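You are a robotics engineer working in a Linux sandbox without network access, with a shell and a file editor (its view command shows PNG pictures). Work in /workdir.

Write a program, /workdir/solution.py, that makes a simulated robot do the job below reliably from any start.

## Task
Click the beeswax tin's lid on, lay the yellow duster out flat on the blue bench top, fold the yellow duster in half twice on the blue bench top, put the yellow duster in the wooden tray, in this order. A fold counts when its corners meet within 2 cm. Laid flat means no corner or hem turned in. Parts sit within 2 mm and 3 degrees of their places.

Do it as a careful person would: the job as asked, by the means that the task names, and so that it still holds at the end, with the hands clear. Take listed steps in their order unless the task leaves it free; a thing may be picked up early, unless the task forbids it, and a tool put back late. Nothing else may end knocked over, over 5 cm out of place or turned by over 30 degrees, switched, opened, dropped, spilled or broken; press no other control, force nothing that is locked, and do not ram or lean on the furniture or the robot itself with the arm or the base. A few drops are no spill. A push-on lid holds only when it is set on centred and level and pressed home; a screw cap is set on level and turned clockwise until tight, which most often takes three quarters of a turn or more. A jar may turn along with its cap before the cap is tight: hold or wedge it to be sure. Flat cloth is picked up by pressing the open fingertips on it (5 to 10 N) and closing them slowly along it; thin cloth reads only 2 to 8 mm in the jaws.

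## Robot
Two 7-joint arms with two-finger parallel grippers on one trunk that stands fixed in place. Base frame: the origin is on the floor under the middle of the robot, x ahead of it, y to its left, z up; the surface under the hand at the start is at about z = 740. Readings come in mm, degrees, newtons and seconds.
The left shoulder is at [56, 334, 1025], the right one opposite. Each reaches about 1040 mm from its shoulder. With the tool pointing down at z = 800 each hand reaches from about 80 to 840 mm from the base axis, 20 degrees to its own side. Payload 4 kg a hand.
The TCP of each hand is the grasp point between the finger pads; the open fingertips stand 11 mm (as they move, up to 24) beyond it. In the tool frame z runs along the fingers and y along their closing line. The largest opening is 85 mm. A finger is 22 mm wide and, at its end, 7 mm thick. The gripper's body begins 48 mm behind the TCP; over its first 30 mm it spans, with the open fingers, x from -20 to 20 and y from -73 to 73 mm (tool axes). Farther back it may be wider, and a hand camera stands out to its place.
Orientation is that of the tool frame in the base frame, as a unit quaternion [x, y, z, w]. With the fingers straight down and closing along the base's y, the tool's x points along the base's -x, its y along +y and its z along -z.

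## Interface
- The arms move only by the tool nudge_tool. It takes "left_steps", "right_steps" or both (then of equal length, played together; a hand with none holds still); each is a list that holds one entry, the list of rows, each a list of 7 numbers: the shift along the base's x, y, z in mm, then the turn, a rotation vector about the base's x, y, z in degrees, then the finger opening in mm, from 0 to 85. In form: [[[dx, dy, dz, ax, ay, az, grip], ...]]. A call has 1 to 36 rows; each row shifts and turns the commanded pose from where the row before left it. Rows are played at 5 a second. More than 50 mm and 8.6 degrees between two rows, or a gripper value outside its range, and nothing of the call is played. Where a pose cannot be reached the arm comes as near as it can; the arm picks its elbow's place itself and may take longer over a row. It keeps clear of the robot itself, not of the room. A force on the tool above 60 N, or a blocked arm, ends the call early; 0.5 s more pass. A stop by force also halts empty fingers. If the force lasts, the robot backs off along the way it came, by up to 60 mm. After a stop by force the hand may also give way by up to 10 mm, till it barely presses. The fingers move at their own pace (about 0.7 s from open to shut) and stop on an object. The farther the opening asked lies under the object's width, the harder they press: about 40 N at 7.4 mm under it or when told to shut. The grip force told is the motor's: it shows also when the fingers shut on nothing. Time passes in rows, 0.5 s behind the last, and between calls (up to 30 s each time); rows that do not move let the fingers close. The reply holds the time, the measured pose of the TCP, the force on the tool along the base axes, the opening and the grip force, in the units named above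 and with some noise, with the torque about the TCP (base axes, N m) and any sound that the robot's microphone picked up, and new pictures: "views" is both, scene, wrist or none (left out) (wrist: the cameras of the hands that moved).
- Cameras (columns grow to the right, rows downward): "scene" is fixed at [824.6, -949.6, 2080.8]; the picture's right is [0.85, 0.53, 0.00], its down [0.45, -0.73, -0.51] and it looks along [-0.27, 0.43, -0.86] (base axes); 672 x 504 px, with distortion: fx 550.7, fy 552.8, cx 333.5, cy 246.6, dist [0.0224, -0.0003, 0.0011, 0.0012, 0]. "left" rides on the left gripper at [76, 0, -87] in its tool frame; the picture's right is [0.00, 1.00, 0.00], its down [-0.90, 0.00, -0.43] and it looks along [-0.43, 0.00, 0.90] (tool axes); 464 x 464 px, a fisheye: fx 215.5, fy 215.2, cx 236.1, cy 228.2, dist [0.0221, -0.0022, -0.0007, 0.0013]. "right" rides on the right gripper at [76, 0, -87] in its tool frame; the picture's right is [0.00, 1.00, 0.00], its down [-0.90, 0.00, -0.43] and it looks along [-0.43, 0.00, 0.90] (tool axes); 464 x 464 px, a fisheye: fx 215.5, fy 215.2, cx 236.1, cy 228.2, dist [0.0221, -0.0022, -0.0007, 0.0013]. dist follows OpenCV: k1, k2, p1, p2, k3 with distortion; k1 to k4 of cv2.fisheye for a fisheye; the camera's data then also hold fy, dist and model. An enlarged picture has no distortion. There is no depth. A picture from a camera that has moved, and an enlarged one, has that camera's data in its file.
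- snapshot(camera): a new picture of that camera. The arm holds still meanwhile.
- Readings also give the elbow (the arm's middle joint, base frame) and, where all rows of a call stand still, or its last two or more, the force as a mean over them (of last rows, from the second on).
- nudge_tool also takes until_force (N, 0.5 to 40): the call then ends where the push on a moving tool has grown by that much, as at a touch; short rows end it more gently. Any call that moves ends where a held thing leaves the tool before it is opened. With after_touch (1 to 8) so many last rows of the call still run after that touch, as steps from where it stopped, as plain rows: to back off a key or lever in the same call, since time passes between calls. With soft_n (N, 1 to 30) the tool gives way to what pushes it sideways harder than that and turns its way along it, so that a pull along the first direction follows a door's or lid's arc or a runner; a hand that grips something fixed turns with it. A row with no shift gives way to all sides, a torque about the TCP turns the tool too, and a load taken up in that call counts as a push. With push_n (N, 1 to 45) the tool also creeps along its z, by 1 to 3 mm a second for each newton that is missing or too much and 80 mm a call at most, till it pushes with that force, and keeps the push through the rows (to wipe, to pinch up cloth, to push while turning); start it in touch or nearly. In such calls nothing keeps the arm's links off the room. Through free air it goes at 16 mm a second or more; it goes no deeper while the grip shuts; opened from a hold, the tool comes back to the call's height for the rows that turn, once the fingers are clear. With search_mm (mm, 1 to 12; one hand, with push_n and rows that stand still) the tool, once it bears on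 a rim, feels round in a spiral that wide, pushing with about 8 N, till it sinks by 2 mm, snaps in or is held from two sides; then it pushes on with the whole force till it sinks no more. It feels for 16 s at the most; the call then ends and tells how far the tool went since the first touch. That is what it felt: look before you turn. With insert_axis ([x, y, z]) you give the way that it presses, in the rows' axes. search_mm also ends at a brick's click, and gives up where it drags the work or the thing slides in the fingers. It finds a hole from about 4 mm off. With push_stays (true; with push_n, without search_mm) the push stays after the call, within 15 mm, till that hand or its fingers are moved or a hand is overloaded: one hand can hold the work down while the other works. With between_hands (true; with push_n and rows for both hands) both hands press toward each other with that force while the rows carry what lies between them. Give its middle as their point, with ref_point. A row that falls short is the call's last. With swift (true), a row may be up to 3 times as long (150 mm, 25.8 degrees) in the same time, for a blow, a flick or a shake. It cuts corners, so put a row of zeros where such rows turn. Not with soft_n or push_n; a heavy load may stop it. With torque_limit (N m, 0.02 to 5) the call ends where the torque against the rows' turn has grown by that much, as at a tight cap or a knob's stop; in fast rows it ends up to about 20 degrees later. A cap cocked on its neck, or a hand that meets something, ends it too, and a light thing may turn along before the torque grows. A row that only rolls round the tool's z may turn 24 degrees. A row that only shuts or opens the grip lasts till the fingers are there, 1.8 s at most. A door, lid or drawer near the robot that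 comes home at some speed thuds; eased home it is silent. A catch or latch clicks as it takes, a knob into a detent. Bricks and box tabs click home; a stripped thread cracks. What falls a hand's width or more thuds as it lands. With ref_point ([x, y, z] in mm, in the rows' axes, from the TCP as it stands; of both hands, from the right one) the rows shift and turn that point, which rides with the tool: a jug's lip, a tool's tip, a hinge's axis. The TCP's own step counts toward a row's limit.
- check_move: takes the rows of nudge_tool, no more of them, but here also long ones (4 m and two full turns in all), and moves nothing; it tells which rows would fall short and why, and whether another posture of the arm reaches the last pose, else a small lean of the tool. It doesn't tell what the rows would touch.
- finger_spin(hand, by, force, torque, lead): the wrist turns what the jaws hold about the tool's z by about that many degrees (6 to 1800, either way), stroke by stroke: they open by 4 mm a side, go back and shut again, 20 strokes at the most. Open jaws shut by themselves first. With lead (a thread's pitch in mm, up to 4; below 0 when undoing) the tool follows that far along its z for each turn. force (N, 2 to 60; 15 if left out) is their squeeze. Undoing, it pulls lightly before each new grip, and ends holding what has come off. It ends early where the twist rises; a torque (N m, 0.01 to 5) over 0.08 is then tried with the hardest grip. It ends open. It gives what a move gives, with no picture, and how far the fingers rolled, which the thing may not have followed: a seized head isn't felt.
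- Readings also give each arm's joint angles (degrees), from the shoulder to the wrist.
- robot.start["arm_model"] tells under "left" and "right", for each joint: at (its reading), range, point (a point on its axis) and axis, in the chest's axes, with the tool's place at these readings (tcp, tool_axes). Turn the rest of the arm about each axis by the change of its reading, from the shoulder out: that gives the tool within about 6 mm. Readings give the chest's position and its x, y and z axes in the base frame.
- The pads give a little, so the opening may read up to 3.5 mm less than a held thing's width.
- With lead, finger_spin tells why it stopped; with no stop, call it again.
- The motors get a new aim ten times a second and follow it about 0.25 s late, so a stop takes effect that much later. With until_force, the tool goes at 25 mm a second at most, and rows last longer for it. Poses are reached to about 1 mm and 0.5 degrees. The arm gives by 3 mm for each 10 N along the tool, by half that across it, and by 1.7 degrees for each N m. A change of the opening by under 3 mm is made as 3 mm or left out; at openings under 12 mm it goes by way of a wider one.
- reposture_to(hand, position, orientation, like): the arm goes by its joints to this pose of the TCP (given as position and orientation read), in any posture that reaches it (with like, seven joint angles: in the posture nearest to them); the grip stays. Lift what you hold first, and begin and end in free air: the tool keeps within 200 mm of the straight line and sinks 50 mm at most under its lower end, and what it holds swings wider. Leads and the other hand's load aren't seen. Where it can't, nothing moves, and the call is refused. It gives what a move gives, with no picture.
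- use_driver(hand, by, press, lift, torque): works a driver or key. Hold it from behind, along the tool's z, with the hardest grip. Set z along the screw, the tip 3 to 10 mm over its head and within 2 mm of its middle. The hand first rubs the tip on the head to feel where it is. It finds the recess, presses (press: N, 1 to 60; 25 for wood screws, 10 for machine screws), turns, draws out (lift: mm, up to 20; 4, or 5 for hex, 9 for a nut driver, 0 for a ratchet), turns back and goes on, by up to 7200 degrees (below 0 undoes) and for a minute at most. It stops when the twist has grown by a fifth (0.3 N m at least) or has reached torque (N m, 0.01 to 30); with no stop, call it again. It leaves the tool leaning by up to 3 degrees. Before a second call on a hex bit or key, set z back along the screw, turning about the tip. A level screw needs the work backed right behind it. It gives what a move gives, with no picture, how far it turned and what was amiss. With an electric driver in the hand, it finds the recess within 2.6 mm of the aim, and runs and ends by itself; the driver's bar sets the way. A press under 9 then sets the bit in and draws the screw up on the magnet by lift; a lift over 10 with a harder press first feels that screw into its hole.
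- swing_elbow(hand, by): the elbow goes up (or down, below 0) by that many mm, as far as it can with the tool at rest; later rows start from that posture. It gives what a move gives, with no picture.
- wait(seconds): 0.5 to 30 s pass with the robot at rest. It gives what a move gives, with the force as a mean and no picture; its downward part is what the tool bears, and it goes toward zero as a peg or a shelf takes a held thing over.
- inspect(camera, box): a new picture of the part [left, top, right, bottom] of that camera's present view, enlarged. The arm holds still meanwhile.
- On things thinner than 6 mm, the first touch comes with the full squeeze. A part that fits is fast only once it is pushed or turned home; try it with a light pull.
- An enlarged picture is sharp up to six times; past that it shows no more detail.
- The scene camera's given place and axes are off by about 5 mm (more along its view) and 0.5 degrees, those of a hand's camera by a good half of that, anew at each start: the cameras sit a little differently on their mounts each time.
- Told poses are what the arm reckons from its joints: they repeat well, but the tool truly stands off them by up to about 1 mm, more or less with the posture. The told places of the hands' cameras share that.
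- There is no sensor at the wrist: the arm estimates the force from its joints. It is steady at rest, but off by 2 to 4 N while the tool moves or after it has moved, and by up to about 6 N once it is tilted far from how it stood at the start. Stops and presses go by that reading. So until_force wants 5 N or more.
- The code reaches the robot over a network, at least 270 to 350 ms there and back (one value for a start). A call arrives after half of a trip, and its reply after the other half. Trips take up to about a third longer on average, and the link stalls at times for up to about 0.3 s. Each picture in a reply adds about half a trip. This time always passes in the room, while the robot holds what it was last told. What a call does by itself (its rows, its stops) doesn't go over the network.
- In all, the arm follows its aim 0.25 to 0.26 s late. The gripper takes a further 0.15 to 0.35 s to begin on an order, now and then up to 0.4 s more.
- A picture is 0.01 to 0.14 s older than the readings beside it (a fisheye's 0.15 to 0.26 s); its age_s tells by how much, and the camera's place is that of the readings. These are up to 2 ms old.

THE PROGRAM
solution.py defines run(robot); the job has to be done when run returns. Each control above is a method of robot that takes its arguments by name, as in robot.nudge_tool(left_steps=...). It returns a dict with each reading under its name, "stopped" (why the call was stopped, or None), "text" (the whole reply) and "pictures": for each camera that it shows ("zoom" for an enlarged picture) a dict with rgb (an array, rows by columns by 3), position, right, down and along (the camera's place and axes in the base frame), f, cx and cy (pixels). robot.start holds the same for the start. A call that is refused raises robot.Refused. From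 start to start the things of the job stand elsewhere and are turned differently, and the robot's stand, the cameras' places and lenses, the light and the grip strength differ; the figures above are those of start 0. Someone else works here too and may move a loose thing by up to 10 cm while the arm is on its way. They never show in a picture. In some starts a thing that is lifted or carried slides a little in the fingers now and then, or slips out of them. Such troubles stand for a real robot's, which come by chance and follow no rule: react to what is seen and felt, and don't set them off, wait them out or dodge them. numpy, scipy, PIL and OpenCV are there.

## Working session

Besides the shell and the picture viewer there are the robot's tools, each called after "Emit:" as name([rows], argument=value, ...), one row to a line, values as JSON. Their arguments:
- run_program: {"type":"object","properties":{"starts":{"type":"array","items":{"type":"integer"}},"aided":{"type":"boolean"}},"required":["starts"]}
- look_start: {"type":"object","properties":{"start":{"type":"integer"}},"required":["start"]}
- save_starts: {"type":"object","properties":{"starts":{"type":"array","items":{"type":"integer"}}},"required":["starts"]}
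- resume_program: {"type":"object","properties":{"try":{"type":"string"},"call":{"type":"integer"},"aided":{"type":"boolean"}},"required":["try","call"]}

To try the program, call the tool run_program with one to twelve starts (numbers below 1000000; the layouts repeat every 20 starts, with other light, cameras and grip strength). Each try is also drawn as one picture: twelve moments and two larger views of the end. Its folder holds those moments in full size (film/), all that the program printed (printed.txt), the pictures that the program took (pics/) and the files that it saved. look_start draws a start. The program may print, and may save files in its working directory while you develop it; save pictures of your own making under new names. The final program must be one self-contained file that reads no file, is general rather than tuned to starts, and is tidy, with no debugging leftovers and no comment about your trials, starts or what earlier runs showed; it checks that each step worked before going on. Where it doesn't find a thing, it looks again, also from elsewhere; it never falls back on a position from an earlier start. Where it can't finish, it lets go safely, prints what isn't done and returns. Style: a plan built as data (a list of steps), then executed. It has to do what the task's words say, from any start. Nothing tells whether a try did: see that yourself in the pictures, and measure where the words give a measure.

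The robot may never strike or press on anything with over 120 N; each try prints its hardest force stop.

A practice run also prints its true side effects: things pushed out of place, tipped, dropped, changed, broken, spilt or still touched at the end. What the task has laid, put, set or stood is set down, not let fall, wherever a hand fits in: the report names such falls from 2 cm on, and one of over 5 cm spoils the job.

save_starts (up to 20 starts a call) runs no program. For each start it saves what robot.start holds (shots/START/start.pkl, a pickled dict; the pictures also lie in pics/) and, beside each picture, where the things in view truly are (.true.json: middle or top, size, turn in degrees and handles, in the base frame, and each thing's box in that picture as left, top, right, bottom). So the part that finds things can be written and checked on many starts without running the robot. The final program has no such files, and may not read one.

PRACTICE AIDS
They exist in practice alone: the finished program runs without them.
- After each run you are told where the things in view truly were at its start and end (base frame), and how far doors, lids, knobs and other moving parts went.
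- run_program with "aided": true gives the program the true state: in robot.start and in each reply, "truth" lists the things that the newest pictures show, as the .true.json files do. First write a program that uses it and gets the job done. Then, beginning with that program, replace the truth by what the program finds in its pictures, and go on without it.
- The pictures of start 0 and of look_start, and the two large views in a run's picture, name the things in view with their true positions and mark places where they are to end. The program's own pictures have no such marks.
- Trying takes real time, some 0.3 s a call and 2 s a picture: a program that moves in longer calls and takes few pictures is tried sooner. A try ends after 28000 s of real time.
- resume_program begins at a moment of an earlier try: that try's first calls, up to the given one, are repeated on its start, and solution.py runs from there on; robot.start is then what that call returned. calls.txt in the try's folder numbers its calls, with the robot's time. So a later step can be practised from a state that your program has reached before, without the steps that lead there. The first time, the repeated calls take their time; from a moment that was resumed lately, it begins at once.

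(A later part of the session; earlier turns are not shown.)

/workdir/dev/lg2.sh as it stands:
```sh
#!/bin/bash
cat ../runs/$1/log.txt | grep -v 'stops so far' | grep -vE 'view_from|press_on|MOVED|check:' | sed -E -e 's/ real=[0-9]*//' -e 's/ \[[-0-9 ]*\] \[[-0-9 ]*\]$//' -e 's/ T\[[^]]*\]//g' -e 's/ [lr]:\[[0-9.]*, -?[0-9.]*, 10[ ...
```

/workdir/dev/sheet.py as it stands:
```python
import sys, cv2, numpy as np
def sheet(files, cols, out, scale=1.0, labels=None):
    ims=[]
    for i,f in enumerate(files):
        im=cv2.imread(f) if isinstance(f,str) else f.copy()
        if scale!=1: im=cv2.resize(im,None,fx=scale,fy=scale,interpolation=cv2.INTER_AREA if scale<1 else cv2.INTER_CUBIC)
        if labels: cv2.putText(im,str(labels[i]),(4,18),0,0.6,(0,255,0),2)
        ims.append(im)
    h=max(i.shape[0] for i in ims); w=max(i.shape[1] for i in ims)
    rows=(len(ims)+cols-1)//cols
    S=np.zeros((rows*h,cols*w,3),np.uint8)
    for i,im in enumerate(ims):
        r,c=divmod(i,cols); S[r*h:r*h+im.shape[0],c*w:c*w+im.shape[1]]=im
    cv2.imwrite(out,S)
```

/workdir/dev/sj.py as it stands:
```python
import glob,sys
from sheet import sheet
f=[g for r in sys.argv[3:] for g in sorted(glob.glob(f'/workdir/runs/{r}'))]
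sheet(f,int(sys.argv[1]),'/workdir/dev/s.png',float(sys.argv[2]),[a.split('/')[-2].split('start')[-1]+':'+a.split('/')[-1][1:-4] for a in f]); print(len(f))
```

```bash
cd /workdir/dev; cat see.py
```

```text
class TopView:
    """Pictures redrawn, each over the one before, as a map of a level plane with columns along x and rows along y."""

    def __init__(self, pictures, low, high, step=1.0, height=0.0):
        self.low, self.step = np.asarray(low, float), step
        self.eye = np.asarray(pictures[0]["position"])
        self.points = np.dstack(np.meshgrid(*(np.arange(a, b, step) for a, b in zip(low, high))))
        plane = np.dstack([self.points, np.full(self.points.shape[:2], BENCH + height)])
        self.rgb = np.zeros(plane.shape, np.uint8)
        self.seen = np.zeros(plane.shape[:2], bool)
        for picture in pictures:
            pixels = project(picture, plane).astype(np.float32)
            seen = np.all((pixels > 1) & (pixels < np.subtract(picture["rgb"].shape[1::-1], 2)), axis=-1)
            if picture.get("model") == "fisheye":
                from_middle = pixels - [picture["cx"], picture["cy"]]
                seen &= (norm(from_middle) < 215) & (from_middle[..., 1] < 24)
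            rgb = cv2.remap(cv2.GaussianBlur(picture["rgb"], (0, 0), 0.5), pixels, None, cv2.INTER_LINEAR)
            shared = seen & self.seen
            gain = self.rgb[shared].sum(axis=0) / (rgb[shared].sum(axis=0) + 1.0) if shared.any() else 1.0
            self.rgb[seen] = np.clip(rgb[seen] * gain, 0, 255)
            self.seen |= seen
        hue, saturation, value = cv2.split(cv2.cvtColor(self.rgb, cv2.COLOR_RGB2HSV))
        self.blue = (hue > 82) & (hue < 118) & (saturation > 35) & (value > 25)
        self.yellow = (hue > 13) & (hue < 38) & (saturation > 125) & (value > 40)
        red, green, blue = cv2.split(self.rgb.astype(np.float32))
        self.warmth = (red - blue) / (red + blue + 10) * (green > blue - 3)

    def place(self, pixels):
        return self.low + self.step * np.asarray(pixels, float)

    def read(self, layer, points):
        pixels = np.round((points - self.low) / self.step).astype(int)
        pixels = np.clip(pixels, 0, [layer.shape[1] - 1, layer.shape[0] - 1])
        return layer[pixels[..., 1], pixels[..., 0]]

    def depth(self, mask):
        """How far each place lies inside a mask."""
        return np.minimum(cv2.distanceTransform(mask.astype(np.uint8), cv2.DIST_L2, 5), 1e4) * self.step

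    def grown(self, mask, by):
        return self.depth(~mask) <= by if by > 0 else self.depth(mask) > -by

    def behind_tin(self, place):
        """The part of the bench that the shut tin hides."""
        top = place + (place - self.eye[:2]) * SHUT_TIN / (self.eye[2] - BENCH - SHUT_TIN)
        return (norm(self.points - place) < 31) | (norm(self.points - top) < 36)

    def cloth(self, bench):
        """The duster's mask (the largest yellow patch on the bench, with its hem) and how much of the hem's red shows."""
        possible = bench.inside(self.points) > -25
        if bench.tin is not None:
            possible &= ~self.behind_tin(bench.tin)
        solid = self.grown(self.grown(self.yellow & possible, -3), 3)
        body = largest(self.grown(solid, 7)) & solid
        around = self.grown(body, 60) & self.blue
        if not body.any() or not around.any():
            return body, body
        yellow, blue = np.median(self.rgb[body], axis=0), np.median(self.rgb[around], axis=0)
        shares = self.rgb @ np.linalg.pinv([yellow, blue, yellow * HEM_TINT])
        shares /= np.maximum(shares.sum(axis=-1, keepdims=True), 0.2)
        coloured = (shares[..., 1] < 0.5) & (shares[..., 0] + shares[..., 2] > 0.3)
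        mask = filled(largest(self.grown(body, 11) & coloured & possible))
        return mask, mask * shares[..., 2]


def largest(mask):
    count, labels, stats, _ = cv2.connectedComponentsWithStats(mask.astype(np.uint8))
    return labels == 1 + np.argmax(stats[1:, cv2.CC_STAT_AREA]) if count > 1 else mask


def contours(mask):
    found, _ = cv2.findContours(mask.astype(np.uint8), cv2.RETR_EXTERNAL, cv2.CHAIN_APPROX_NONE)
    return [contour[:, 0] for contour in found]


def filled(mask):
    return cv2.fillPoly(np.zeros(mask.shape, np.uint8), contours(mask), 1) > 0 if mask.any() else mask


Disc = namedtuple("Disc", "place lettered")


def find_discs(picture, bench, around, height, reach=320.0):
    """The round, warm-coloured tops in view, the nearest first: the tin's plain wax and the lid's lettered label."""
    view = TopView([picture], around - reach, around + reach, 1.5, height)
    warm = filled((view.warmth > 0.1) & (bench.inside(view.points) > -25))
    depth = view.depth(warm)
    peaks, count = ndimage.label((depth == ndimage.maximum_filter(depth, 27)) & (depth > 18) & (depth < 34))
    value = view.rgb.max(axis=-1)
    print_shade = cv2.morphologyEx(value, cv2.MORPH_BLACKHAT, np.ones((9, 9), np.uint8)) / (value + 1.0)
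    circle = heading(np.arange(0, 360, 10)).T
    discs = []
    for label in range(1, count + 1):
        place = view.points[peaks == label].mean(axis=0)
        ring = place + circle * (depth[peaks == label].max() + 11)
        if view.read(view.seen & ~warm, ring).mean() > 0.72 and all(norm(place - disc.place) > 30 for disc in discs):
            discs.append(Disc(place, bool(np.percentile(print_shade[norm(view.points - place) < 16], 90) > 0.13)))
    return sorted(discs, key=lambda disc: norm(disc.place - around))


def disc_middle(picture, near, height):
    """The exact middle of a warm-coloured top, from a circle fitted to its edge."""
    view = TopView([picture], near - 42, near + 42, 0.25, height)
    level = np.median(view.warmth[norm(view.points - near) < 15])
    top = filled(largest(view.grown(view.grown(view.warmth > max(level / 2, 0.05), -2), 2)))
    if top.sum() * view.step ** 2 < 1000:
        raise Setback("the tin or its lid is not where it was seen")
    edge = view.place(contours(top)[0]) - near
    fits = np.ones(len(edge), bool)
    for _ in range(6):
        solution = np.linalg.lstsq(np.c_[2 * edge[fits], np.ones(fits.sum())], norm(edge[fits]) ** 2, rcond=None)[0]
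        miss = abs(norm(edge - solution[:2]) - np.sqrt(solution[2] + solution[:2] @ solution[:2]))
        fits = miss <= max(np.percentile(miss, 70), 0.3)
    return near + solution[:2]


Tray = namedtuple("Tray", "centre yaw match")


def find_tray(picture, around):
    """The square that best has wood just inside its edge and blue bench just outside."""
    view = TopView([picture], around - 300, around + 300, 3.0, TRAY_RIM)
    contrast = (view.seen & (view.warmth > 0.03)).astype(np.float32) - (view.seen & view.blue)
    offsets = np.dstack(np.meshgrid(*[np.arange(-62, 63) * view.step] * 2))
    trays = []
    for yaw in range(-44, 46, 2):
        beyond = np.maximum(abs(offsets @ heading(yaw)), abs(offsets @ heading(yaw + 90))) - TRAY / 2
        rim = -np.sign(beyond) * (abs(beyond) < 12)
        match = cv2.filter2D(contrast, -1, rim / abs(rim).sum(), borderType=cv2.BORDER_CONSTANT)
        _, best, _, pixel = cv2.minMaxLoc(match)
        trays.append(Tray(view.place(pixel), yaw, best))
    return max(trays, key=lambda tray: tray.match)


Edge = namedtuple("Edge", "middle inward length hemmed")
Hem = namedtuple("Hem", "points cornered")  # the points run with the cloth on their left; is each end a corner?


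class Duster:
    """The duster as one view from above shows it. Its outline runs anticlockwise."""

    SPACING = 4.0

    def __init__(self, view, bench):
        self.view = view
        self.mask, tint = view.cloth(bench)
        self.red = tint > 0.3
        self.area = self.mask.sum() * view.step ** 2
        if self.area < 8000:
            raise Setback("the duster is not in view")
        self.centre = view.points[self.mask].mean(axis=0)
        contour = ndimage.gaussian_filter1d(view.place(contours(self.mask)[0][::-1]), 1.5, axis=0, mode="wrap")
        travel = np.r_[0, np.cumsum(norm(np.diff(contour, axis=0)))]
        self.outline = contour[np.searchsorted(travel, np.arange(0, travel[-1], self.SPACING))]
        self.hemmed = ndimage.median_filter(view.read(view.grown(self.red, 4.5), self.outline), 5, mode="wrap")
        self.inner_hem = self.red & view.grown(self.mask, -11)
        self.redness = cv2.GaussianBlur(np.clip(4 * tint - 0.5, 0, 1), (0, 0), 1.5 / view.step)

    def angles(self, reach):
        """The inner angle at each point of the outline, and the direction that halves it."""
        ahead, behind = (np.roll(self.outline, shift, axis=0) - self.outline for shift in (-reach, reach))
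        ahead, behind = (np.degrees(np.arctan2(way[:, 1], way[:, 0])) for way in (ahead, behind))
        inner = (behind - ahead) % 360
        return inner, ahead + inner / 2

    def rays(self, points, azimuths, length):
        """How red it is at steps along rays from points."""
        steps = heading(azimuths).T[:, None] * np.linspace(3, length, 8)[:, None]
        return self.view.read(self.redness, points[..., None, None, :] + steps)

    def hem_corners(self):
        """Where two hems meet square: the place and the hems' azimuths, with the cloth between them anticlockwise."""
        points = self.view.points[self.redness > 0.4]
        reds = np.sort(self.rays(points, np.arange(0, 360, 10), 26), axis=-1)
        arms = reds[..., :3].mean(axis=-1) - 0.8 * np.roll(reds[..., 1:7].mean(axis=-1), 18, axis=1)
        scores = np.stack([np.minimum(arms, np.roll(arms, -gap, axis=1)) for gap in range(7, 12)], axis=-1)
        depth = self.view.depth(self.mask)
        found = []
        while scores.size and scores.max() > 0.3:
            index, first, gap = np.unravel_index(scores.argmax(), scores.shape)
            point, legs = points[index], np.array([first, first + 7 + gap]) * 10.0
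            scores[norm(points - point) < 20] = 0
            outer, inner = sorted(self.view.read(depth, point + heading(legs).T * 24))
            doubles_back = self.view.read(depth, point) < 8 and outer < 7 and inner > 14
            if self.view.read(self.mask, point + heading(legs.mean()) * 20) and not doubles_back:
                found.append((point, legs))
        return found

    def trace(self, point, way):
        """Follow a hem for as long as it runs on without a bend."""
        points, ways = [point], [way]
        turns = np.arange(-21, 22, 7)
        while len(points) < 90:
            scores = self.rays(points[-1], ways[-1] + turns, 12).mean(axis=-1) - 0.002 * abs(turns)
            way = ways[-1] + turns[np.argmax(scores)]
            if scores.max() < 0.25 or abs(way - np.median(ways[-16:])) > 36 or abs(way - np.median(ways[:10])) > 55:
                break
            points.append(points[-1] + self.SPACING * heading(way))
            ways.append(way)
        return points

    def hems(self):
        """The lengths of hem of which it is plain on which side their cloth lies."""
        runs = []
        for point, (first, second) in self.hem_corners:
            runs += [self.trace(point, first), self.trace(point, second)[::-1]]
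        angles, inward = self.angles(5)
        for index in np.flatnonzero(self.hemmed & (abs(angles - 180) < 15))[::3]:
            point = self.outline[index] + heading(inward[index]) * 2
            if all(norm(run - point).min() > 8 for run in runs):
                runs.append(self.trace(point, inward[index] + 90)[:0:-1] + self.trace(point, inward[index] - 90))
        hems = []
        for run in sorted(map(np.array, runs), key=len, reverse=True):
            if len(run) > 20 and all(norm(hem.points - run[len(run) // 2]).min() > 6 for hem in hems):
                near = [[point for point, _ in self.hem_corners if norm(point - end) < 14] for end in run[[0, -1]]]
                run[[0, -1]] = [points[0] if points else end for points, end in zip(near, run[[0, -1]])]
                hems.append(Hem(run, [bool(points) for points in near]))
        return hems

    def seams(self):
        """Where one layer ends on another, as a line of hem or of shadow shows."""
        green = cv2.GaussianBlur(self.view.rgb[..., 1].astype(np.float32), (0, 0), 1.0)
        dark = cv2.morphologyEx(green, cv2.MORPH_BLACKHAT, np.ones((13, 13), np.uint8))
        return (self.red | (dark > 0.16 * (green + dark + 1))) & self.view.grown(self.mask, -7)

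    def doubt(self, bite):
        """How much speaks against a bite taking just one layer: seams between the fingers, or a fold close by."""
        patch = bite.span(3, 24)[:, None] + np.outer(np.linspace(-11, 11, 7), across(bite.way))
        crossed = self.view.read(self.seams, patch[3:]).any(axis=0).mean()
        folds = self.outline[~self.hemmed]
        from_fold = norm(bite.span()[:, None] - folds).min(initial=99.0)
        return 90 * crossed + 300 * (1 - self.view.read(self.mask, patch[4:]).mean()) + 1.6 * max(45 - from_fold, 0)

    def tips(self):
        """The outline's points that stick out: place, way inward, and whether each is a hemmed corner."""
        angles, halfway = self.angles(9)
        sharpest = (angles == ndimage.minimum_filter1d(angles, 13, mode="wrap")) & (angles < 150)
        return [(self.outline[i], heading(halfway[i]), any(norm(point - self.outline[i]) < 12 for point, _ in self.hem_corners))
                for i in np.flatnonzero(sharpest)]

    def corners(self):
        """The four corners of the rectangle that the outline comes nearest to, anticlockwise."""
        box = cv2.boxPoints(cv2.minAreaRect(self.outline.astype(np.float32)))
        box = box[np.argsort([azimuth(corner - self.centre) for corner in box])]
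        return np.array([self.outline[np.argmax(self.outline @ unit(unit(corner - box[i - 1]) + unit(corner - box[i - 3])))]
                         for i, corner in enumerate(box)])

    def edges(self):
        """The sides between those corners, each as the line that its middle part follows."""
        corners = self.corners()
        edges = []
        for first, second in zip(corners, np.roll(corners, -1, axis=0)):
            middle, along, length = (first + second) / 2, unit(second - first), norm(second - first)
            ahead, inward = (self.outline - middle) @ along, (self.outline - middle) @ across(along)
            on_edge = (abs(inward) < 25) & (abs(ahead) < 0.4 * length)
            slope, offset = np.polyfit(ahead[on_edge], inward[on_edge], 1) if on_edge.sum() > 5 else (0.0, 0.0)
            edges.append(Edge(middle + across(along) * offset, unit(across(along) - along * slope), length,
                              self.hemmed[on_edge].sum() / max(on_edge.sum(), 1)))
        return edges

    def chord(self, point, way):
        """Where a line through a point enters the duster and where it leaves."""
        line = point + np.outer(np.arange(-380.0, 380.0), way)
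        return line[np.flatnonzero(self.view.read(self.mask, line))[[0, -1]]]

    def flaps(self, least=10.0):
        """Hem that lies turned in on top: for each piece, its innermost point and the edge next to that."""
        depth = self.view.depth(self.mask) * self.red
        labels, count = ndimage.label(depth > least)
        found = []
        for label in range(1, count + 1):
            if (labels == label).sum() * self.view.step ** 2 > 15:
                tip = self.view.points[ndimage.maximum_position(depth, labels, label)]
                found.append((tip, self.outline[np.argmin(norm(self.outline - tip))]))
        return sorted(found, key=lambda flap: -norm(flap[0] - flap[1]))

    def is_rectangle(self, length, width, short_by, long_by):
        corners = self.corners()
        sides = np.sort(norm(corners - np.roll(corners, 1, axis=0))) - [width, width, length, length]
        diagonals = norm(corners[:2] - corners[2:]) - np.hypot(length, width)
        return (-short_by < sides.min() and sides.max() < long_by and diagonals.min() > -1.3 * short_by
                and self.area > (length - short_by / 2) * (width - short_by / 2))

    def lies_flat(self):
        return self.is_rectangle(DUSTER, DUSTER, 16, 25) and self.hemmed.mean() > 0.96 and not self.flaps(11)

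    def folded_once(self):
        return self.is_rectangle(DUSTER, DUSTER / 2, 22, 22) and not self.flaps(22)

    def folded_twice(self):
        return self.is_rectangle(DUSTER / 2, DUSTER / 2, 24, 24) and not self.flaps(28)


class Bench:
    """A map of where the bench top is bare, kept up from the pictures of the hand cameras."""

    LOW, HIGH, STEP = (150.0, -800.0), (1110.0, 800.0), 4.0

    def __init__(self, pictures):
        views = [TopView([picture], self.LOW, self.HIGH, self.STEP) for picture in pictures]
        top = largest(np.any([view.blue & view.seen for view in views], axis=0))
        if top.sum() * self.STEP ** 2 < 100000:
            raise Setback("the bench top is not in view")
        x, y = views[0].points[..., 0], views[0].points[..., 1]
        self.front = float(np.percentile(x[0, top.argmax(axis=1)][top.sum(axis=1) > 20], 45))
        self.ends = np.percentile(y[top & (x < self.front + 300)], [0.2, 99.8])
        self.tin = None
        self.bare = abs(y - self.ends.mean()) < 290
        for picture in pictures:
            self.update(picture)

    def spot(self, back, aside):
        """The place that lies so far back from the middle of the front edge, and so far to the left."""
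        return np.array([self.front + back, self.ends.mean() + aside])

    def inside(self, points):
        """How far points lie inside the bench top's edges."""
        x, y = points[..., 0], points[..., 1]
        return np.min([x - self.front, self.front + BENCH_DEPTH - x, y - self.ends[0], self.ends[1] - y], axis=0)

    def update(self, picture):
        if self.tin is not None:
            discs = find_discs(picture, self, self.tin, SHUT_TIN, 170.0)
            self.tin = next((disc.place for disc in discs if disc.lettered), self.tin)
        view = self.view = TopView([picture], self.LOW, self.HIGH, self.STEP)
        cloth = view.cloth(self)[0]
        fresh = view.seen & ~view.grown(cloth, 8) if cloth.sum() * self.STEP ** 2 > 8000 else view.seen
        self.bare[fresh] = view.grown(view.grown(view.blue, 8), -8)[fresh]
        free = self.bare | (self.inside(view.points) < 12)
        if self.tin is not None:
            free &= norm(view.points - self.tin) > 32
        self.distances = view.depth(free)

    def room(self, points):
        """How far points lie from the other things on the bench."""
        return self.view.read(self.distances, points)

    def clearance(self, points):
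        """How far points lie from those things and from the edges."""
        return np.minimum(self.room(points), self.inside(points))
```

Emit:
resume_program(try="020_start7", call=101, aided=true)

```text
start 7: the program ran to its end; ended at 306 s after 69 calls; force stops 0; side effects: none; picture: runs/034_start7/film.png
truly, at the start (base frame, mm): beeswax tin middle [493.0, 283.0, 754.0], turned -9.0 degrees; beeswax lid middle [410.0, 443.0, 745.0], turned 58.0 degrees; yellow duster middle [425.0, -65.0, 759.0], its own corners [[462.0, -10.0, 741.0], [544.0, -85.0, 741.0], [397.0, -27.0, 789.0], [397.0, 20.0, 741.0]], 22% lying open; blue bench top top [628.0, -10.0, 740.0], turned -90.0 degrees; duster tray top [491.0, -460.0, 745.0], turned -91.0 degrees; pink t-shirt middle [798.0, 425.0, 776.0], its own corners (two of the hem, then the upper outer ends) [[728.0, 423.0, 746.0], [789.0, 424.0, 746.0], [828.0, 329.0, 745.0], [741.0, 506.0, 749.0]], the middle of its top edge [883.0, 427.0, 747.0], 19% lying open; wash basket middle [793.0, 420.0, 777.0], turned -90.0 degrees
truly, at the end (base frame, mm): beeswax tin middle [493.0, 283.0, 754.0], turned -9.0 degrees; beeswax lid middle [410.0, 443.0, 745.0], turned 58.0 degrees; yellow duster middle [476.0, -468.0, 750.0], its own corners [[397.0, -551.0, 746.0], [381.0, -541.0, 758.0], [410.0, -552.0, 750.0], [425.0, -552.0, 760.0]], 28% lying open; blue bench top top [628.0, -10.0, 740.0], turned -90.0 degrees; duster tray top [491.0, -460.0, 745.0], turned -91.0 degrees; wooden tray middle [491.0, -460.0, 755.0], turned -91.0 degrees; folded pink t-shirt middle [755.0, -435.0, 771.0], turned -89.0 degrees
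```

```bash
cd /workdir/dev; ./lg2.sh 034_start7 200; python3 sj.py 5 0.58 "034_start7/x*.jpg"
```

```text
front 338.0
   SEEN x001_look #9 area 1.07 hemmed 1.00 flaps [] flat 1 once 0 twice 0 [333.3 334.6 337.9 337.8] [ 385.  -156.9  719.4 -144.6  700.   192.8  362.6  175.6]
   cloth [[384, -153, 748], [714, -145, 745], [700, 188, 741], [367, 171, 748]] top 749.0 open 1.0 DIST [330, 333, 334, 324, 465, 469]
   CARRY over True turn -3 width 0 left bite [531.7 161.4] az -177 yaw -87 lean [ 0. -0.] -> [520. 117. 754.] yaw -90; right bite [ 549.5 -132.1] az -177 yaw 93 lean [-0.  0.] -> [ 520. -177.  754.] y
[pinch] t=224.3 #16 l:[532.6, 161.0, 765.8] F[-0.5, -1.9, 7.7] g3.9/3.8 r:[550.2, -132.0, 765.3] F[-2.3, 1.8, 8.1] g4.8/4.0
[pinch] t=225.9 #17 l:[531.8, 161.7, 765.8] F[0.7, -2.1, 1.1] g3.3/2.6 r:[550.1, -132.4, 765.5] F[-0.7, 1.2, 1.9] g4.5/3.8
[pinch] t=227.5 #18 l:[532.0, 161.6, 765.7] F[-0.5, -1.4, 3.4] g4.5/0.1 r:[550.1, -132.4, 765.5] F[-0.7, 1.2, 2.0] g4.5/2.9
[pinch] t=229.0 #19 l:[532.1, 161.6, 765.7] F[-0.4, -1.1, 3.1] g2.7/20.9 r:[550.1, -132.4, 765.5] F[-0.7, 1.2, 2.1] g4.5/2.6
   SPY pinch
   cloth [[419, -153, 746], [683, -146, 745], [664, 189, 741], [404, 173, 748]] top 774.0 open 0.8 DIST [264, 336, 261, 326, 421, 424]
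[follow] t=235.5 #21 l:[520.0, 116.2, 776.0] F[1.0, -1.6, -0.4] g2.4/21.2 r:[520.7, -177.0, 775.6] F[-1.1, -0.1, -0.3] g4.5/3.0
   SPY way9
   cloth [[391, -193, 743], [390, -199, 741], [388, 136, 741], [390, 132, 750]] top 784.0 open 0.44 DIST [6, 335, 10, 325, 329, 331]
[tip] t=237.6 #23 l:[519.2, 116.7, 775.5] F[0.3, -0.5, -0.2] g26.7/0.1 r:[520.3, -177.4, 775.8] F[-1.3, -0.1, -0.4] g28.5/0.0
[tip] t=239.7 #24 l:[551.2, 117.1, 856.2] F[0.7, -2.6, -0.6] g26.4/0.0 r:[552.0, -177.1, 856.2] F[-0.9, -0.3, -1.8] g28.5/0.0
   SPY end
   cloth [[391, -193, 743], [390, -199, 741], [388, 136, 741], [390, 132, 750]] top 767.0 open 0.49 DIST [6, 335, 10, 325, 329, 331]
   SEEN x002_look #31 area 0.52 hemmed 0.68 flaps [] flat 0 once 0 twice 0 [337.8 140.5 348.8 166.8] [ 395.1 -201.   535.4 -207.3  554.9  140.9  388.2  136.8]
   cloth [[391, -193, 743], [390, -199, 741], [388, 136, 741], [390, 132, 750]] top 767.0 open 0.49 DIST [6, 335, 10, 325, 329, 331]
   CARRY over True turn 89 width 0 right bite [470.5 -30.4] az 91 yaw 1 lean [0. 0.] -> [520. -60. 754.] yaw 90;
[pinch] t=258.4 #37 r:[472.5, -28.1, 765.8] F[0.2, 2.9, 7.2] g4.5/5.9
[pinch] t=260.0 #38 r:[471.7, -30.2, 766.1] F[0.4, 1.8, 1.2] g3.6/4.8
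[pinch] t=261.6 #39 r:[471.7, -30.2, 766.1] F[0.2, 0.6, 3.0] g4.5/1.3
[pinch] t=263.1 #40 r:[471.8, -29.9, 766.0] F[-0.1, 0.5, 3.3] g3.3/21.3
   SPY pinch
   cloth [[391, -158, 743], [389, -168, 741], [397, 110, 741], [399, 105, 751]] top 779.0 open 0.4 DIST [10, 278, 11, 263, 268, 273]
[follow] t=270.2 #42 r:[520.3, -61.5, 774.8] F[-1.3, 0.1, 1.1] g3.6/21.1
   SPY way9
   cloth [[399, -149, 741], [379, -146, 742], [384, -141, 744], [388, -138, 753]] top 786.0 open 0.23 DIST [20, 7, 10, 20, 17, 16]
[side] t=273.8 #44 l:[520.3, 100.8, 784.1] F[-2.4, -1.3, 1.0] g85.2/0.1 r:[520.2, -61.4, 775.0] F[-1.1, 0.1, 1.2] g3.6/20.5
   PEEK held
   cloth [[399, -149, 741], [379, -146, 742], [384, -141, 744], [388, -138, 753]] top 786.0 open 0.23 DIST [20, 7, 10, 20, 17, 16]
[run] t=276.3 #47 l:[520.4, 100.1, 783.6] F[-1.6, -2.9, 0.9] g85.2/0.0 r:[519.6, -61.6, 774.1] F[-1.3, 0.0, -1.3] g27.6/0.1
[run] t=277.6 #48 l:[520.4, 100.1, 783.6] F[-1.9, -2.9, 1.0] g85.2/0.0 r:[519.3, -62.0, 844.3] F[-0.1, -0.2, -1.7] g27.6/0.0
   PEEK free
   cloth [[399, -149, 741], [379, -146, 742], [384, -140, 744], [389, -138, 754]] top 765.0 open 0.26 DIST [20, 8, 11, 20, 18, 18]
   SPY free
   cloth [[399, -149, 741], [379, -146, 742], [384, -140, 744], [389, -138, 754]] top 765.0 open 0.26 DIST [20, 8, 11, 20, 18, 18]
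[run] t=281.2 #52 l:[520.4, 100.2, 783.6] F[-1.9, -2.4, 0.8] g85.2/0.1 r:[545.2, -60.6, 771.3] F[-0.2, 0.7, 0.7] g56.4/0.1
   PEEK down
   cloth [[399, -149, 741], [379, -146, 742], [384, -140, 744], [389, -138, 754]] top 765.0 open 0.26 DIST [20, 8, 11, 20, 18, 18]
[run] t=284.3 #55 l:[520.4, 100.2, 783.6] F[-1.8, -2.4, 0.7] g85.2/0.1 r:[520.6, -60.3, 774.6] F[1.6, 0.2, -1.0] g2.7/21.3
   PEEK shut
   cloth [[396, -150, 741], [376, -146, 741], [382, -140, 744], [391, -136, 754]] top 770.0 open 0.25 DIST [20, 9, 14, 20, 17, 22]
[away] t=288.4 #58 r:[520.7, -60.4, 774.6] F[0.6, 0.4, -0.9] g2.7/20.7
dyaw -0.0010316293934522491
[follow] t=293.0 #59 r:[312.3, -457.5, 976.8] F[-0.1, 0.5, -1.5] g2.7/20.6
   SPY way3
   cloth [[337, -494, 790], [313, -502, 773], [309, -502, 799], [296, -518, 819]] top 972.0 open 0.09 DIST [30, 26, 29, 56, 30, 52]
[follow] t=295.4 #61 r:[313.5, -455.9, 866.6] F[0.8, -1.0, -0.2] g2.7/21.5
   SPY way4
   cloth [[328, -512, 683], [301, -512, 664], [300, -511, 690], [289, -523, 711]] top 863.0 open 0.1 DIST [33, 26, 27, 49, 29, 50]
[follow] t=298.4 #63 r:[541.5, -460.7, 782.3] F[-1.2, 0.5, -1.1] g2.7/20.8
   SPY way7
   cloth [[397, -551, 746], [381, -541, 758], [410, -552, 750], [425, -552, 759]] top 777.0 open 0.26 DIST [22, 32, 17, 31, 14, 45]
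[tip] t=300.4 #65 r:[541.2, -460.7, 782.8] F[-1.2, 0.4, -1.2] g26.7/0.0
[tip] t=302.4 #66 r:[573.1, -461.4, 862.6] F[-1.0, -0.6, -1.8] g26.7/0.0
   SPY end
   cloth [[397, -551, 746], [381, -541, 758], [410, -552, 750], [425, -552, 760]] top 772.0 open 0.28 DIST [22, 32, 18, 31, 14, 45]
   IN TRAY True
   cloth [[397, -551, 746], [381, -541, 758], [410, -552, 750], [425, -552, 760]] top 772.0 open 0.28 DIST [22, 32, 18, 31, 14, 45]
14
```

View /workdir/dev/s.png

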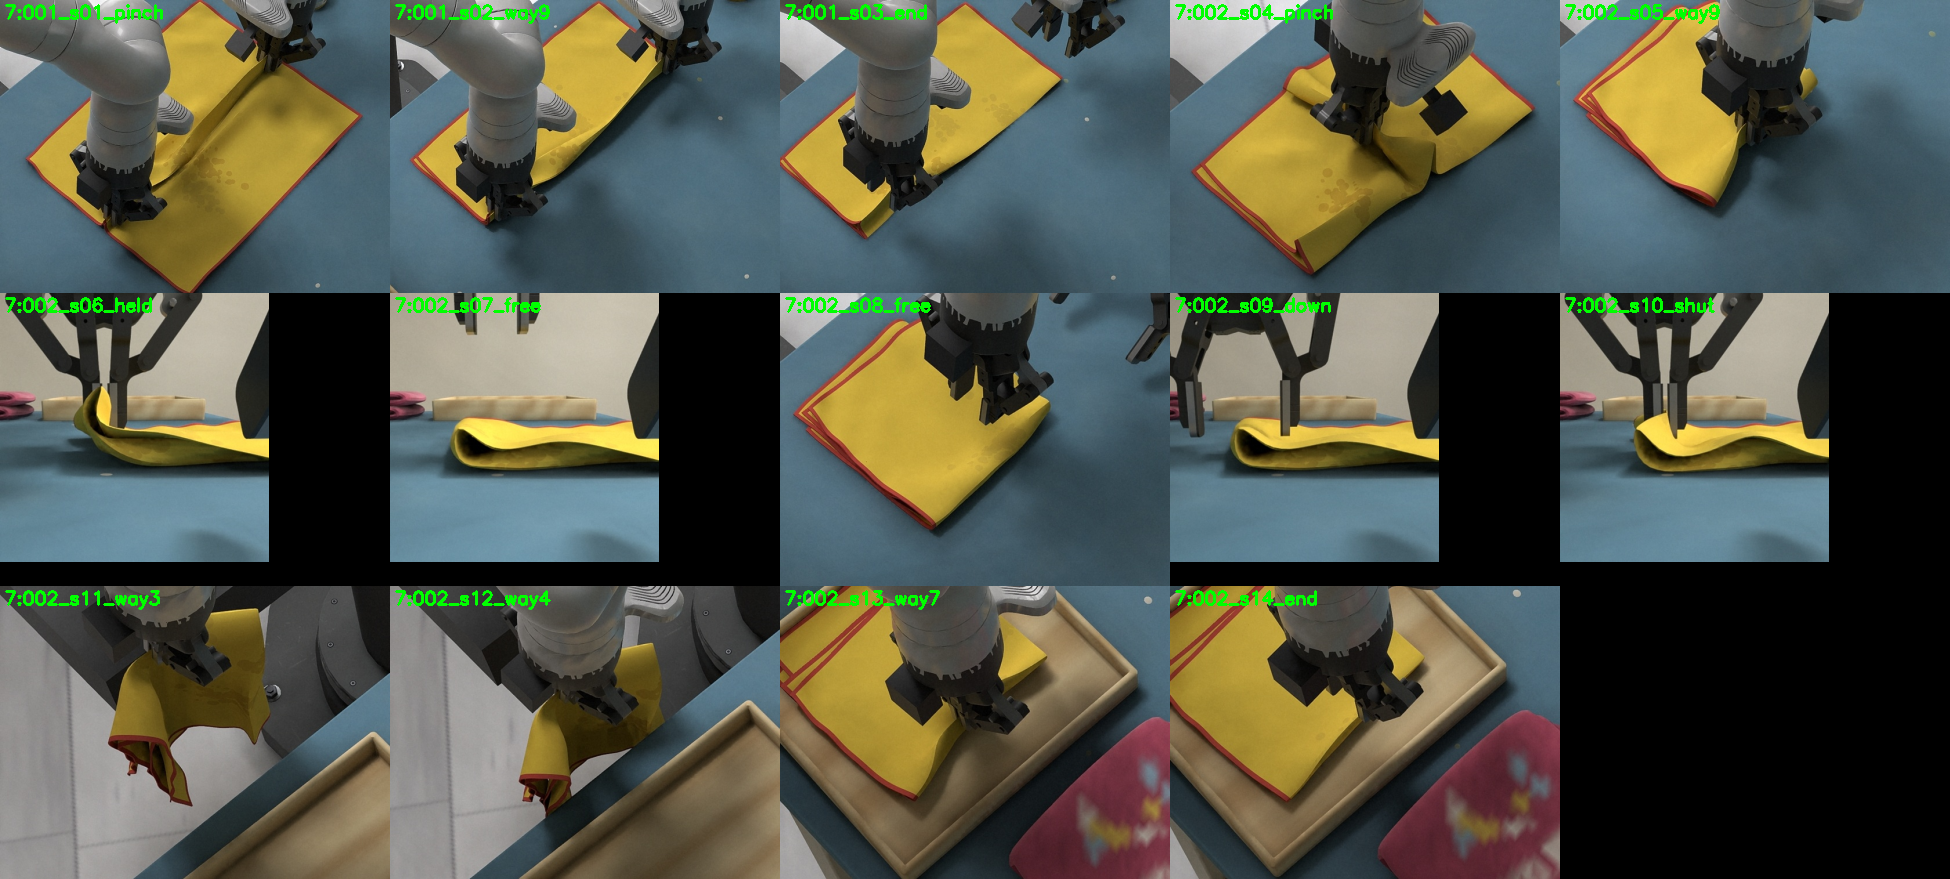

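```bash
cd /workdir/runs
for r in 024_start7 028_start7 029_start7 032_start7 033_start7; do echo == $r; grep -h -E "cloth|CARRY|SPY|PEEK" $r/log.txt | awk '{print substr($0,1,150)}' | uniq | head -44; done
```

```text
== 024_start7
   cloth [[459, -167, 742], [471, -170, 741], [476, 166, 741], [465, 161, 750]] 759.0 0.51
   cloth [[458, -128, 742], [470, -131, 741], [477, 133, 741], [466, 128, 750]] 782.0 0.4
   cloth [[287, 83, 785], [287, 65, 776], [292, 68, 773], [316, 70, 780]] 947.0 0.06
   cloth [[431, 89, 746], [426, 70, 746], [425, 69, 745], [427, 75, 746]] 788.0 0.23
   cloth [[431, 89, 746], [426, 70, 746], [425, 69, 745], [427, 75, 746]] 768.0 0.27
   cloth [[429, 91, 745], [423, 73, 746], [422, 71, 745], [425, 78, 746]] 775.0 0.22
   cloth [[575, -274, 748], [550, -287, 742], [557, -306, 741], [561, -315, 742]] 890.0 0.1
   cloth [[577, -305, 751], [556, -316, 743], [560, -316, 741], [561, -325, 741]] 837.0 0.19
   cloth [[584, -377, 750], [560, -368, 752], [565, -367, 751], [568, -367, 750]] 789.0 0.22
   cloth [[584, -379, 749], [560, -368, 752], [565, -367, 751], [568, -367, 750]] 777.0 0.25
== 028_start7
   cloth [[459, -167, 742], [471, -170, 741], [476, 166, 741], [465, 161, 750]] top 759.0 open 0.51 DIST [12, 336, 15, 328, 333, 331]
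   CARRY over True turn -89 width 115 left bite [483.4  -2.7] az 89 yaw -1 lean [30.  -0.7] -> [520.   -2.5 752.2] yaw -90; right bite [600.3  -5.6] a
   SPY pinch
   cloth [[463, -126, 742], [479, -133, 741], [487, 132, 741], [477, 127, 751]] top 776.0 open 0.39 DIST [17, 265, 15, 254, 259, 260]
   SPY way4
   cloth [[381, 16, 786], [413, 0, 775], [416, 1, 773], [437, 6, 783]] top 944.0 open 0.09 DIST [37, 4, 24, 57, 40, 26]
   SPY way7
   cloth [[304, 9, 667], [310, -1, 659], [312, 3, 658], [338, 3, 665]] top 817.0 open 0.12 DIST [14, 5, 27, 35, 13, 29]
   SPY way9
   cloth [[393, 27, 742], [389, 4, 743], [393, 8, 743], [399, 14, 742]] top 785.0 open 0.22 DIST [23, 6, 9, 14, 19, 14]
   SPY end
   cloth [[399, 29, 743], [393, 7, 744], [398, 11, 743], [405, 16, 743]] top 765.0 open 0.27 DIST [23, 6, 9, 14, 18, 15]
   CARRY over True turn -90 width 0 right bite [521.5 -64. ] az 180 yaw 90 lean [-4.5  0. ] -> [ 496. -506.  756.] yaw 0;
   SPY pinch
   cloth [[406, 36, 743], [389, 11, 744], [394, 15, 744], [402, 20, 744]] top 765.0 open 0.25 DIST [30, 6, 9, 17, 24, 16]
   SPY part
   cloth [[559, -319, 790], [540, -294, 763], [543, -308, 762], [525, -327, 766]] top 938.0 open 0.08 DIST [41, 14, 26, 42, 34, 36]
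   SPY way3
   cloth [[580, -331, 763], [556, -300, 741], [563, -305, 741], [545, -332, 741]] top 900.0 open 0.13 DIST [45, 9, 32, 41, 38, 34]
   SPY way6
   cloth [[598, -396, 746], [566, -364, 753], [573, -368, 752], [571, -369, 750]] top 778.0 open 0.25 DIST [46, 8, 3, 38, 38, 8]
   SPY end
   cloth [[603, -418, 746], [565, -365, 753], [572, -369, 753], [570, -369, 751]] top 781.0 open 0.26 DIST [66, 8, 3, 59, 58, 7]
== 029_start7
   cloth [[459, -167, 742], [471, -170, 741], [476, 166, 741], [465, 161, 750]] top 759.0 open 0.51 DIST [12, 336, 15, 328, 333, 331]
   CARRY over True turn -89 width 115 left bite [481.   -2.4] az 89 yaw -1 lean [30.  -0.7] -> [520.   -2.5 752.2] yaw -90; right bite [597.9  -5.1] a
   SPY pinch
   cloth [[452, -123, 741], [473, -135, 741], [481, 129, 741], [471, 123, 751]] top 778.0 open 0.39 DIST [24, 264, 15, 247, 254, 258]
   SPY way9
   cloth [[391, 23, 748], [384, 0, 741], [377, -13, 741], [396, 12, 744]] top 781.0 open 0.23 DIST [25, 15, 32, 13, 39, 17]
   SPY end
   cloth [[398, 26, 747], [386, 0, 741], [377, -12, 741], [396, 13, 745]] top 763.0 open 0.28 DIST [29, 15, 32, 13, 44, 17]
   CARRY over False turn -4 width 0 right bite [ 526.4 -108.4] az 139 yaw 49 lean [0. 0.] -> [ 545.3 -508.3  752. ] yaw 45;
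   SPY pinch
   cloth [[397, 26, 747], [386, 1, 741], [377, -11, 741], [395, 14, 745]] top 766.0 open 0.26 DIST [28, 15, 31, 12, 42, 16]
   SPY part
   cloth [[329, -285, 782], [339, -325, 786], [334, -341, 786], [366, -312, 777]] top 995.0 open 0.1 DIST [41, 17, 44, 46, 56, 31]
   SPY way3
   cloth [[351, -302, 741], [344, -336, 741], [342, -356, 741], [376, -318, 741]] top 937.0 open 0.12 DIST [35, 20, 51, 30, 55, 37]
   SPY way4
   cloth [[337, -283, 741], [324, -317, 740], [317, -342, 740], [363, -314, 741]] top 842.0 open 0.23 DIST [36, 26, 54, 40, 62, 39]
   SPY way6
   cloth [[432, -353, 760], [412, -380, 746], [398, -397, 746], [437, -358, 755]] top 775.0 open 0.28 DIST [36, 22, 56, 9, 57, 34]
   SPY end
   cloth [[436, -355, 760], [416, -382, 746], [402, -400, 746], [440, -360, 755]] top 770.0 open 0.29 DIST [36, 23, 56, 8, 58, 34]
== 032_start7
   cloth [[459, -167, 742], [471, -170, 741], [476, 166, 741], [465, 161, 750]] top 759.0 open 0.51 DIST [12, 336, 15, 328, 333, 331]
   CARRY over True turn -89 width 0 left bite [505.9  -3. ] az 89 yaw -1 lean [30.  -0.7] -> [520.  -11.  753.7] yaw -90; right bite [603.9  -5.2] az 
   SPY pinch
   cloth [[467, -128, 742], [480, -129, 741], [492, 133, 741], [478, 120, 751]] top 778.0 open 0.4 DIST [13, 262, 22, 248, 262, 249]
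   SPY way9
   cloth [[396, 47, 741], [392, 32, 741], [399, 37, 741], [419, 41, 742]] top 783.0 open 0.22 DIST [16, 9, 20, 24, 10, 28]
   SPY open
   cloth [[393, 48, 741], [391, 33, 741], [400, 39, 741], [420, 43, 742]] top 777.0 open 0.25 DIST [15, 11, 20, 27, 11, 31]
   SPY tipped
   cloth [[436, 60, 747], [424, 41, 744], [415, 39, 741], [435, 44, 743]] top 769.0 open 0.26 DIST [23, 10, 21, 17, 30, 11]
   cloth [[418, 60, 745], [397, 43, 745], [387, 42, 741], [408, 47, 744]] top 776.0 open 0.25 DIST [27, 11, 22, 16, 36, 12]
   cloth [[461, 62, 741], [424, 38, 746], [409, 37, 741], [430, 41, 745]] top 836.0 open 0.22 DIST [44, 16, 22, 38, 58, 7]
   SPY way3
   cloth [[564, -258, 777], [528, -242, 753], [534, -248, 741], [522, -277, 741]] top 911.0 open 0.1 DIST [46, 15, 31, 58, 48, 37]
   SPY way4
   cloth [[560, -329, 762], [533, -293, 747], [516, -266, 741], [506, -295, 741]] top 899.0 open 0.14 DIST [47, 32, 31, 67, 80, 28]
   SPY way7
   cloth [[570, -393, 746], [525, -371, 751], [512, -346, 757], [506, -363, 754]] top 783.0 open 0.24 DIST [50, 29, 18, 71, 75, 21]
   SPY end
   cloth [[567, -417, 746], [523, -390, 751], [511, -365, 759], [505, -380, 754]] top 777.0 open 0.26 DIST [52, 29, 17, 73, 78, 21]
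== 033_start7
   cloth [[384, -153, 748], [714, -145, 745], [700, 188, 741], [367, 171, 748]] top 749.0 open 1.0 DIST [330, 333, 334, 324, 465, 469]
   CARRY over True turn -4 width 0 left bite [531.6 159.7] az -176 yaw -86 lean [ 0. -0.] -> [580. 116. 748.] yaw -90; right bite [ 549.5 -131.8] az -
   SPY pinch
   cloth [[420, -155, 743], [682, -146, 744], [663, 190, 741], [404, 173, 748]] top 774.0 open 0.8 DIST [262, 337, 260, 328, 422, 423]
   SPY zipin
   cloth [[463, -127, 742], [653, -99, 741], [668, 194, 741], [401, 172, 748]] top 773.0 open 0.66 DIST [192, 293, 268, 305, 381, 370]
   SPY zipped
   cloth [[419, -155, 741], [685, -146, 744], [666, 189, 741], [400, 170, 748]] top 775.0 open 0.81 DIST [266, 336, 267, 326, 423, 426]
   SPY way9
   cloth [[449, -192, 743], [447, -196, 741], [450, 140, 741], [449, 133, 750]] top 777.0 open 0.44 DIST [5, 336, 11, 325, 332, 329]
   SPY end
   cloth [[479, -205, 744], [455, -199, 741], [449, 138, 741], [447, 123, 750]] top 761.0 open 0.52 DIST [25, 337, 18, 330, 344, 322]
   CARRY over True turn -91 width 0 left bite [498.9 -33.3] az 91 yaw 1 lean [30.   0.7] -> [520.  -10.5 753.7] yaw -90; right bite [597.9 -31.1] az 9
   SPY pinch
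   cloth [[478, -168, 744], [458, -165, 741], [449, 95, 741], [450, 80, 751]] top 776.0 open 0.4 DIST [20, 260, 18, 250, 265, 245]
   SPY zipped
   cloth [[469, -164, 744], [457, -166, 741], [440, 95, 741], [436, 78, 750]] top 775.0 open 0.4 DIST [13, 262, 20, 244, 261, 245]
   SPY way9
   cloth [[388, 31, 747], [386, 38, 745], [388, 43, 744], [400, 45, 744]] top 781.0 open 0.22 DIST [8, 5, 12, 19, 12, 16]
   SPY end
   cloth [[419, 40, 747], [397, 34, 746], [394, 41, 744], [405, 43, 745]] top 767.0 open 0.27 DIST [23, 8, 11, 14, 25, 12]
   CARRY over False turn 1 width 0 right bite [531.9 -88.8] az 134 yaw 44 lean [0. 0.] -> [ 546.3 -509.7  752. ] yaw 45;
   SPY pinch
   cloth [[420, 35, 747], [399, 29, 745], [395, 36, 744], [406, 37, 745]] top 771.0 open 0.24 DIST [22, 8, 11, 14, 25, 11]
   SPY part
   cloth [[363, -292, 802], [363, -317, 785], [398, -310, 768], [408, -310, 772]] top 989.0 open 0.12 DIST [30, 40, 11, 57, 52, 47]
   SPY way3
   cloth [[393, -302, 757], [368, -315, 744], [407, -311, 741], [407, -310, 742]] top 931.0 open 0.12 DIST [31, 39, 1, 22, 23, 39]
   SPY way4
   cloth [[392, -293, 762], [361, -306, 759], [405, -306, 741], [406, -309, 741]] top 834.0 open 0.18 DIST [34, 48, 3, 30, 28, 49]
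   SPY way6
   cloth [[456, -366, 754], [419, -377, 747], [436, -343, 758], [448, -345, 754]] top 796.0 open 0.25 DIST [39, 40, 13, 22, 31, 44]
   SPY end
   cloth [[460, -371, 751], [423, -383, 747], [440, -347, 752], [451, -350, 754]] top 796.0 open 0.27 DIST [39, 40, 12, 23, 31, 44]
```

```bash
cd /workdir/runs/034_start7; ls; python3 -c "
import cv2,numpy as np
a=cv2.imread('x002_look.png'); b=cv2.imread('x001_s03_end.jpg'); c=cv2.imread('x001_s02_way9.jpg')
b=cv2.resize(b,(746,560)); c=cv2.resize(c,(746,560))
cv2.imwrite('/workdir/dev/s.png',np.hstack([a,c,b]))"
```

```text
calls.txt
film
film.png
log.txt
pics
printed.txt
solution.py
x001_look.pkl
x001_look.png
x001_s01_pinch.jpg
x001_s02_way9.jpg
x001_s03_end.jpg
x002_look.pkl
x002_look.png
x002_s04_pinch.jpg
x002_s05_way9.jpg
x002_s06_held.jpg
x002_s07_free.jpg
x002_s08_free.jpg
x002_s09_down.jpg
x002_s10_shut.jpg
x002_s11_way3.jpg
x002_s12_way4.jpg
x002_s13_way7.jpg
x002_s14_end.jpg
```

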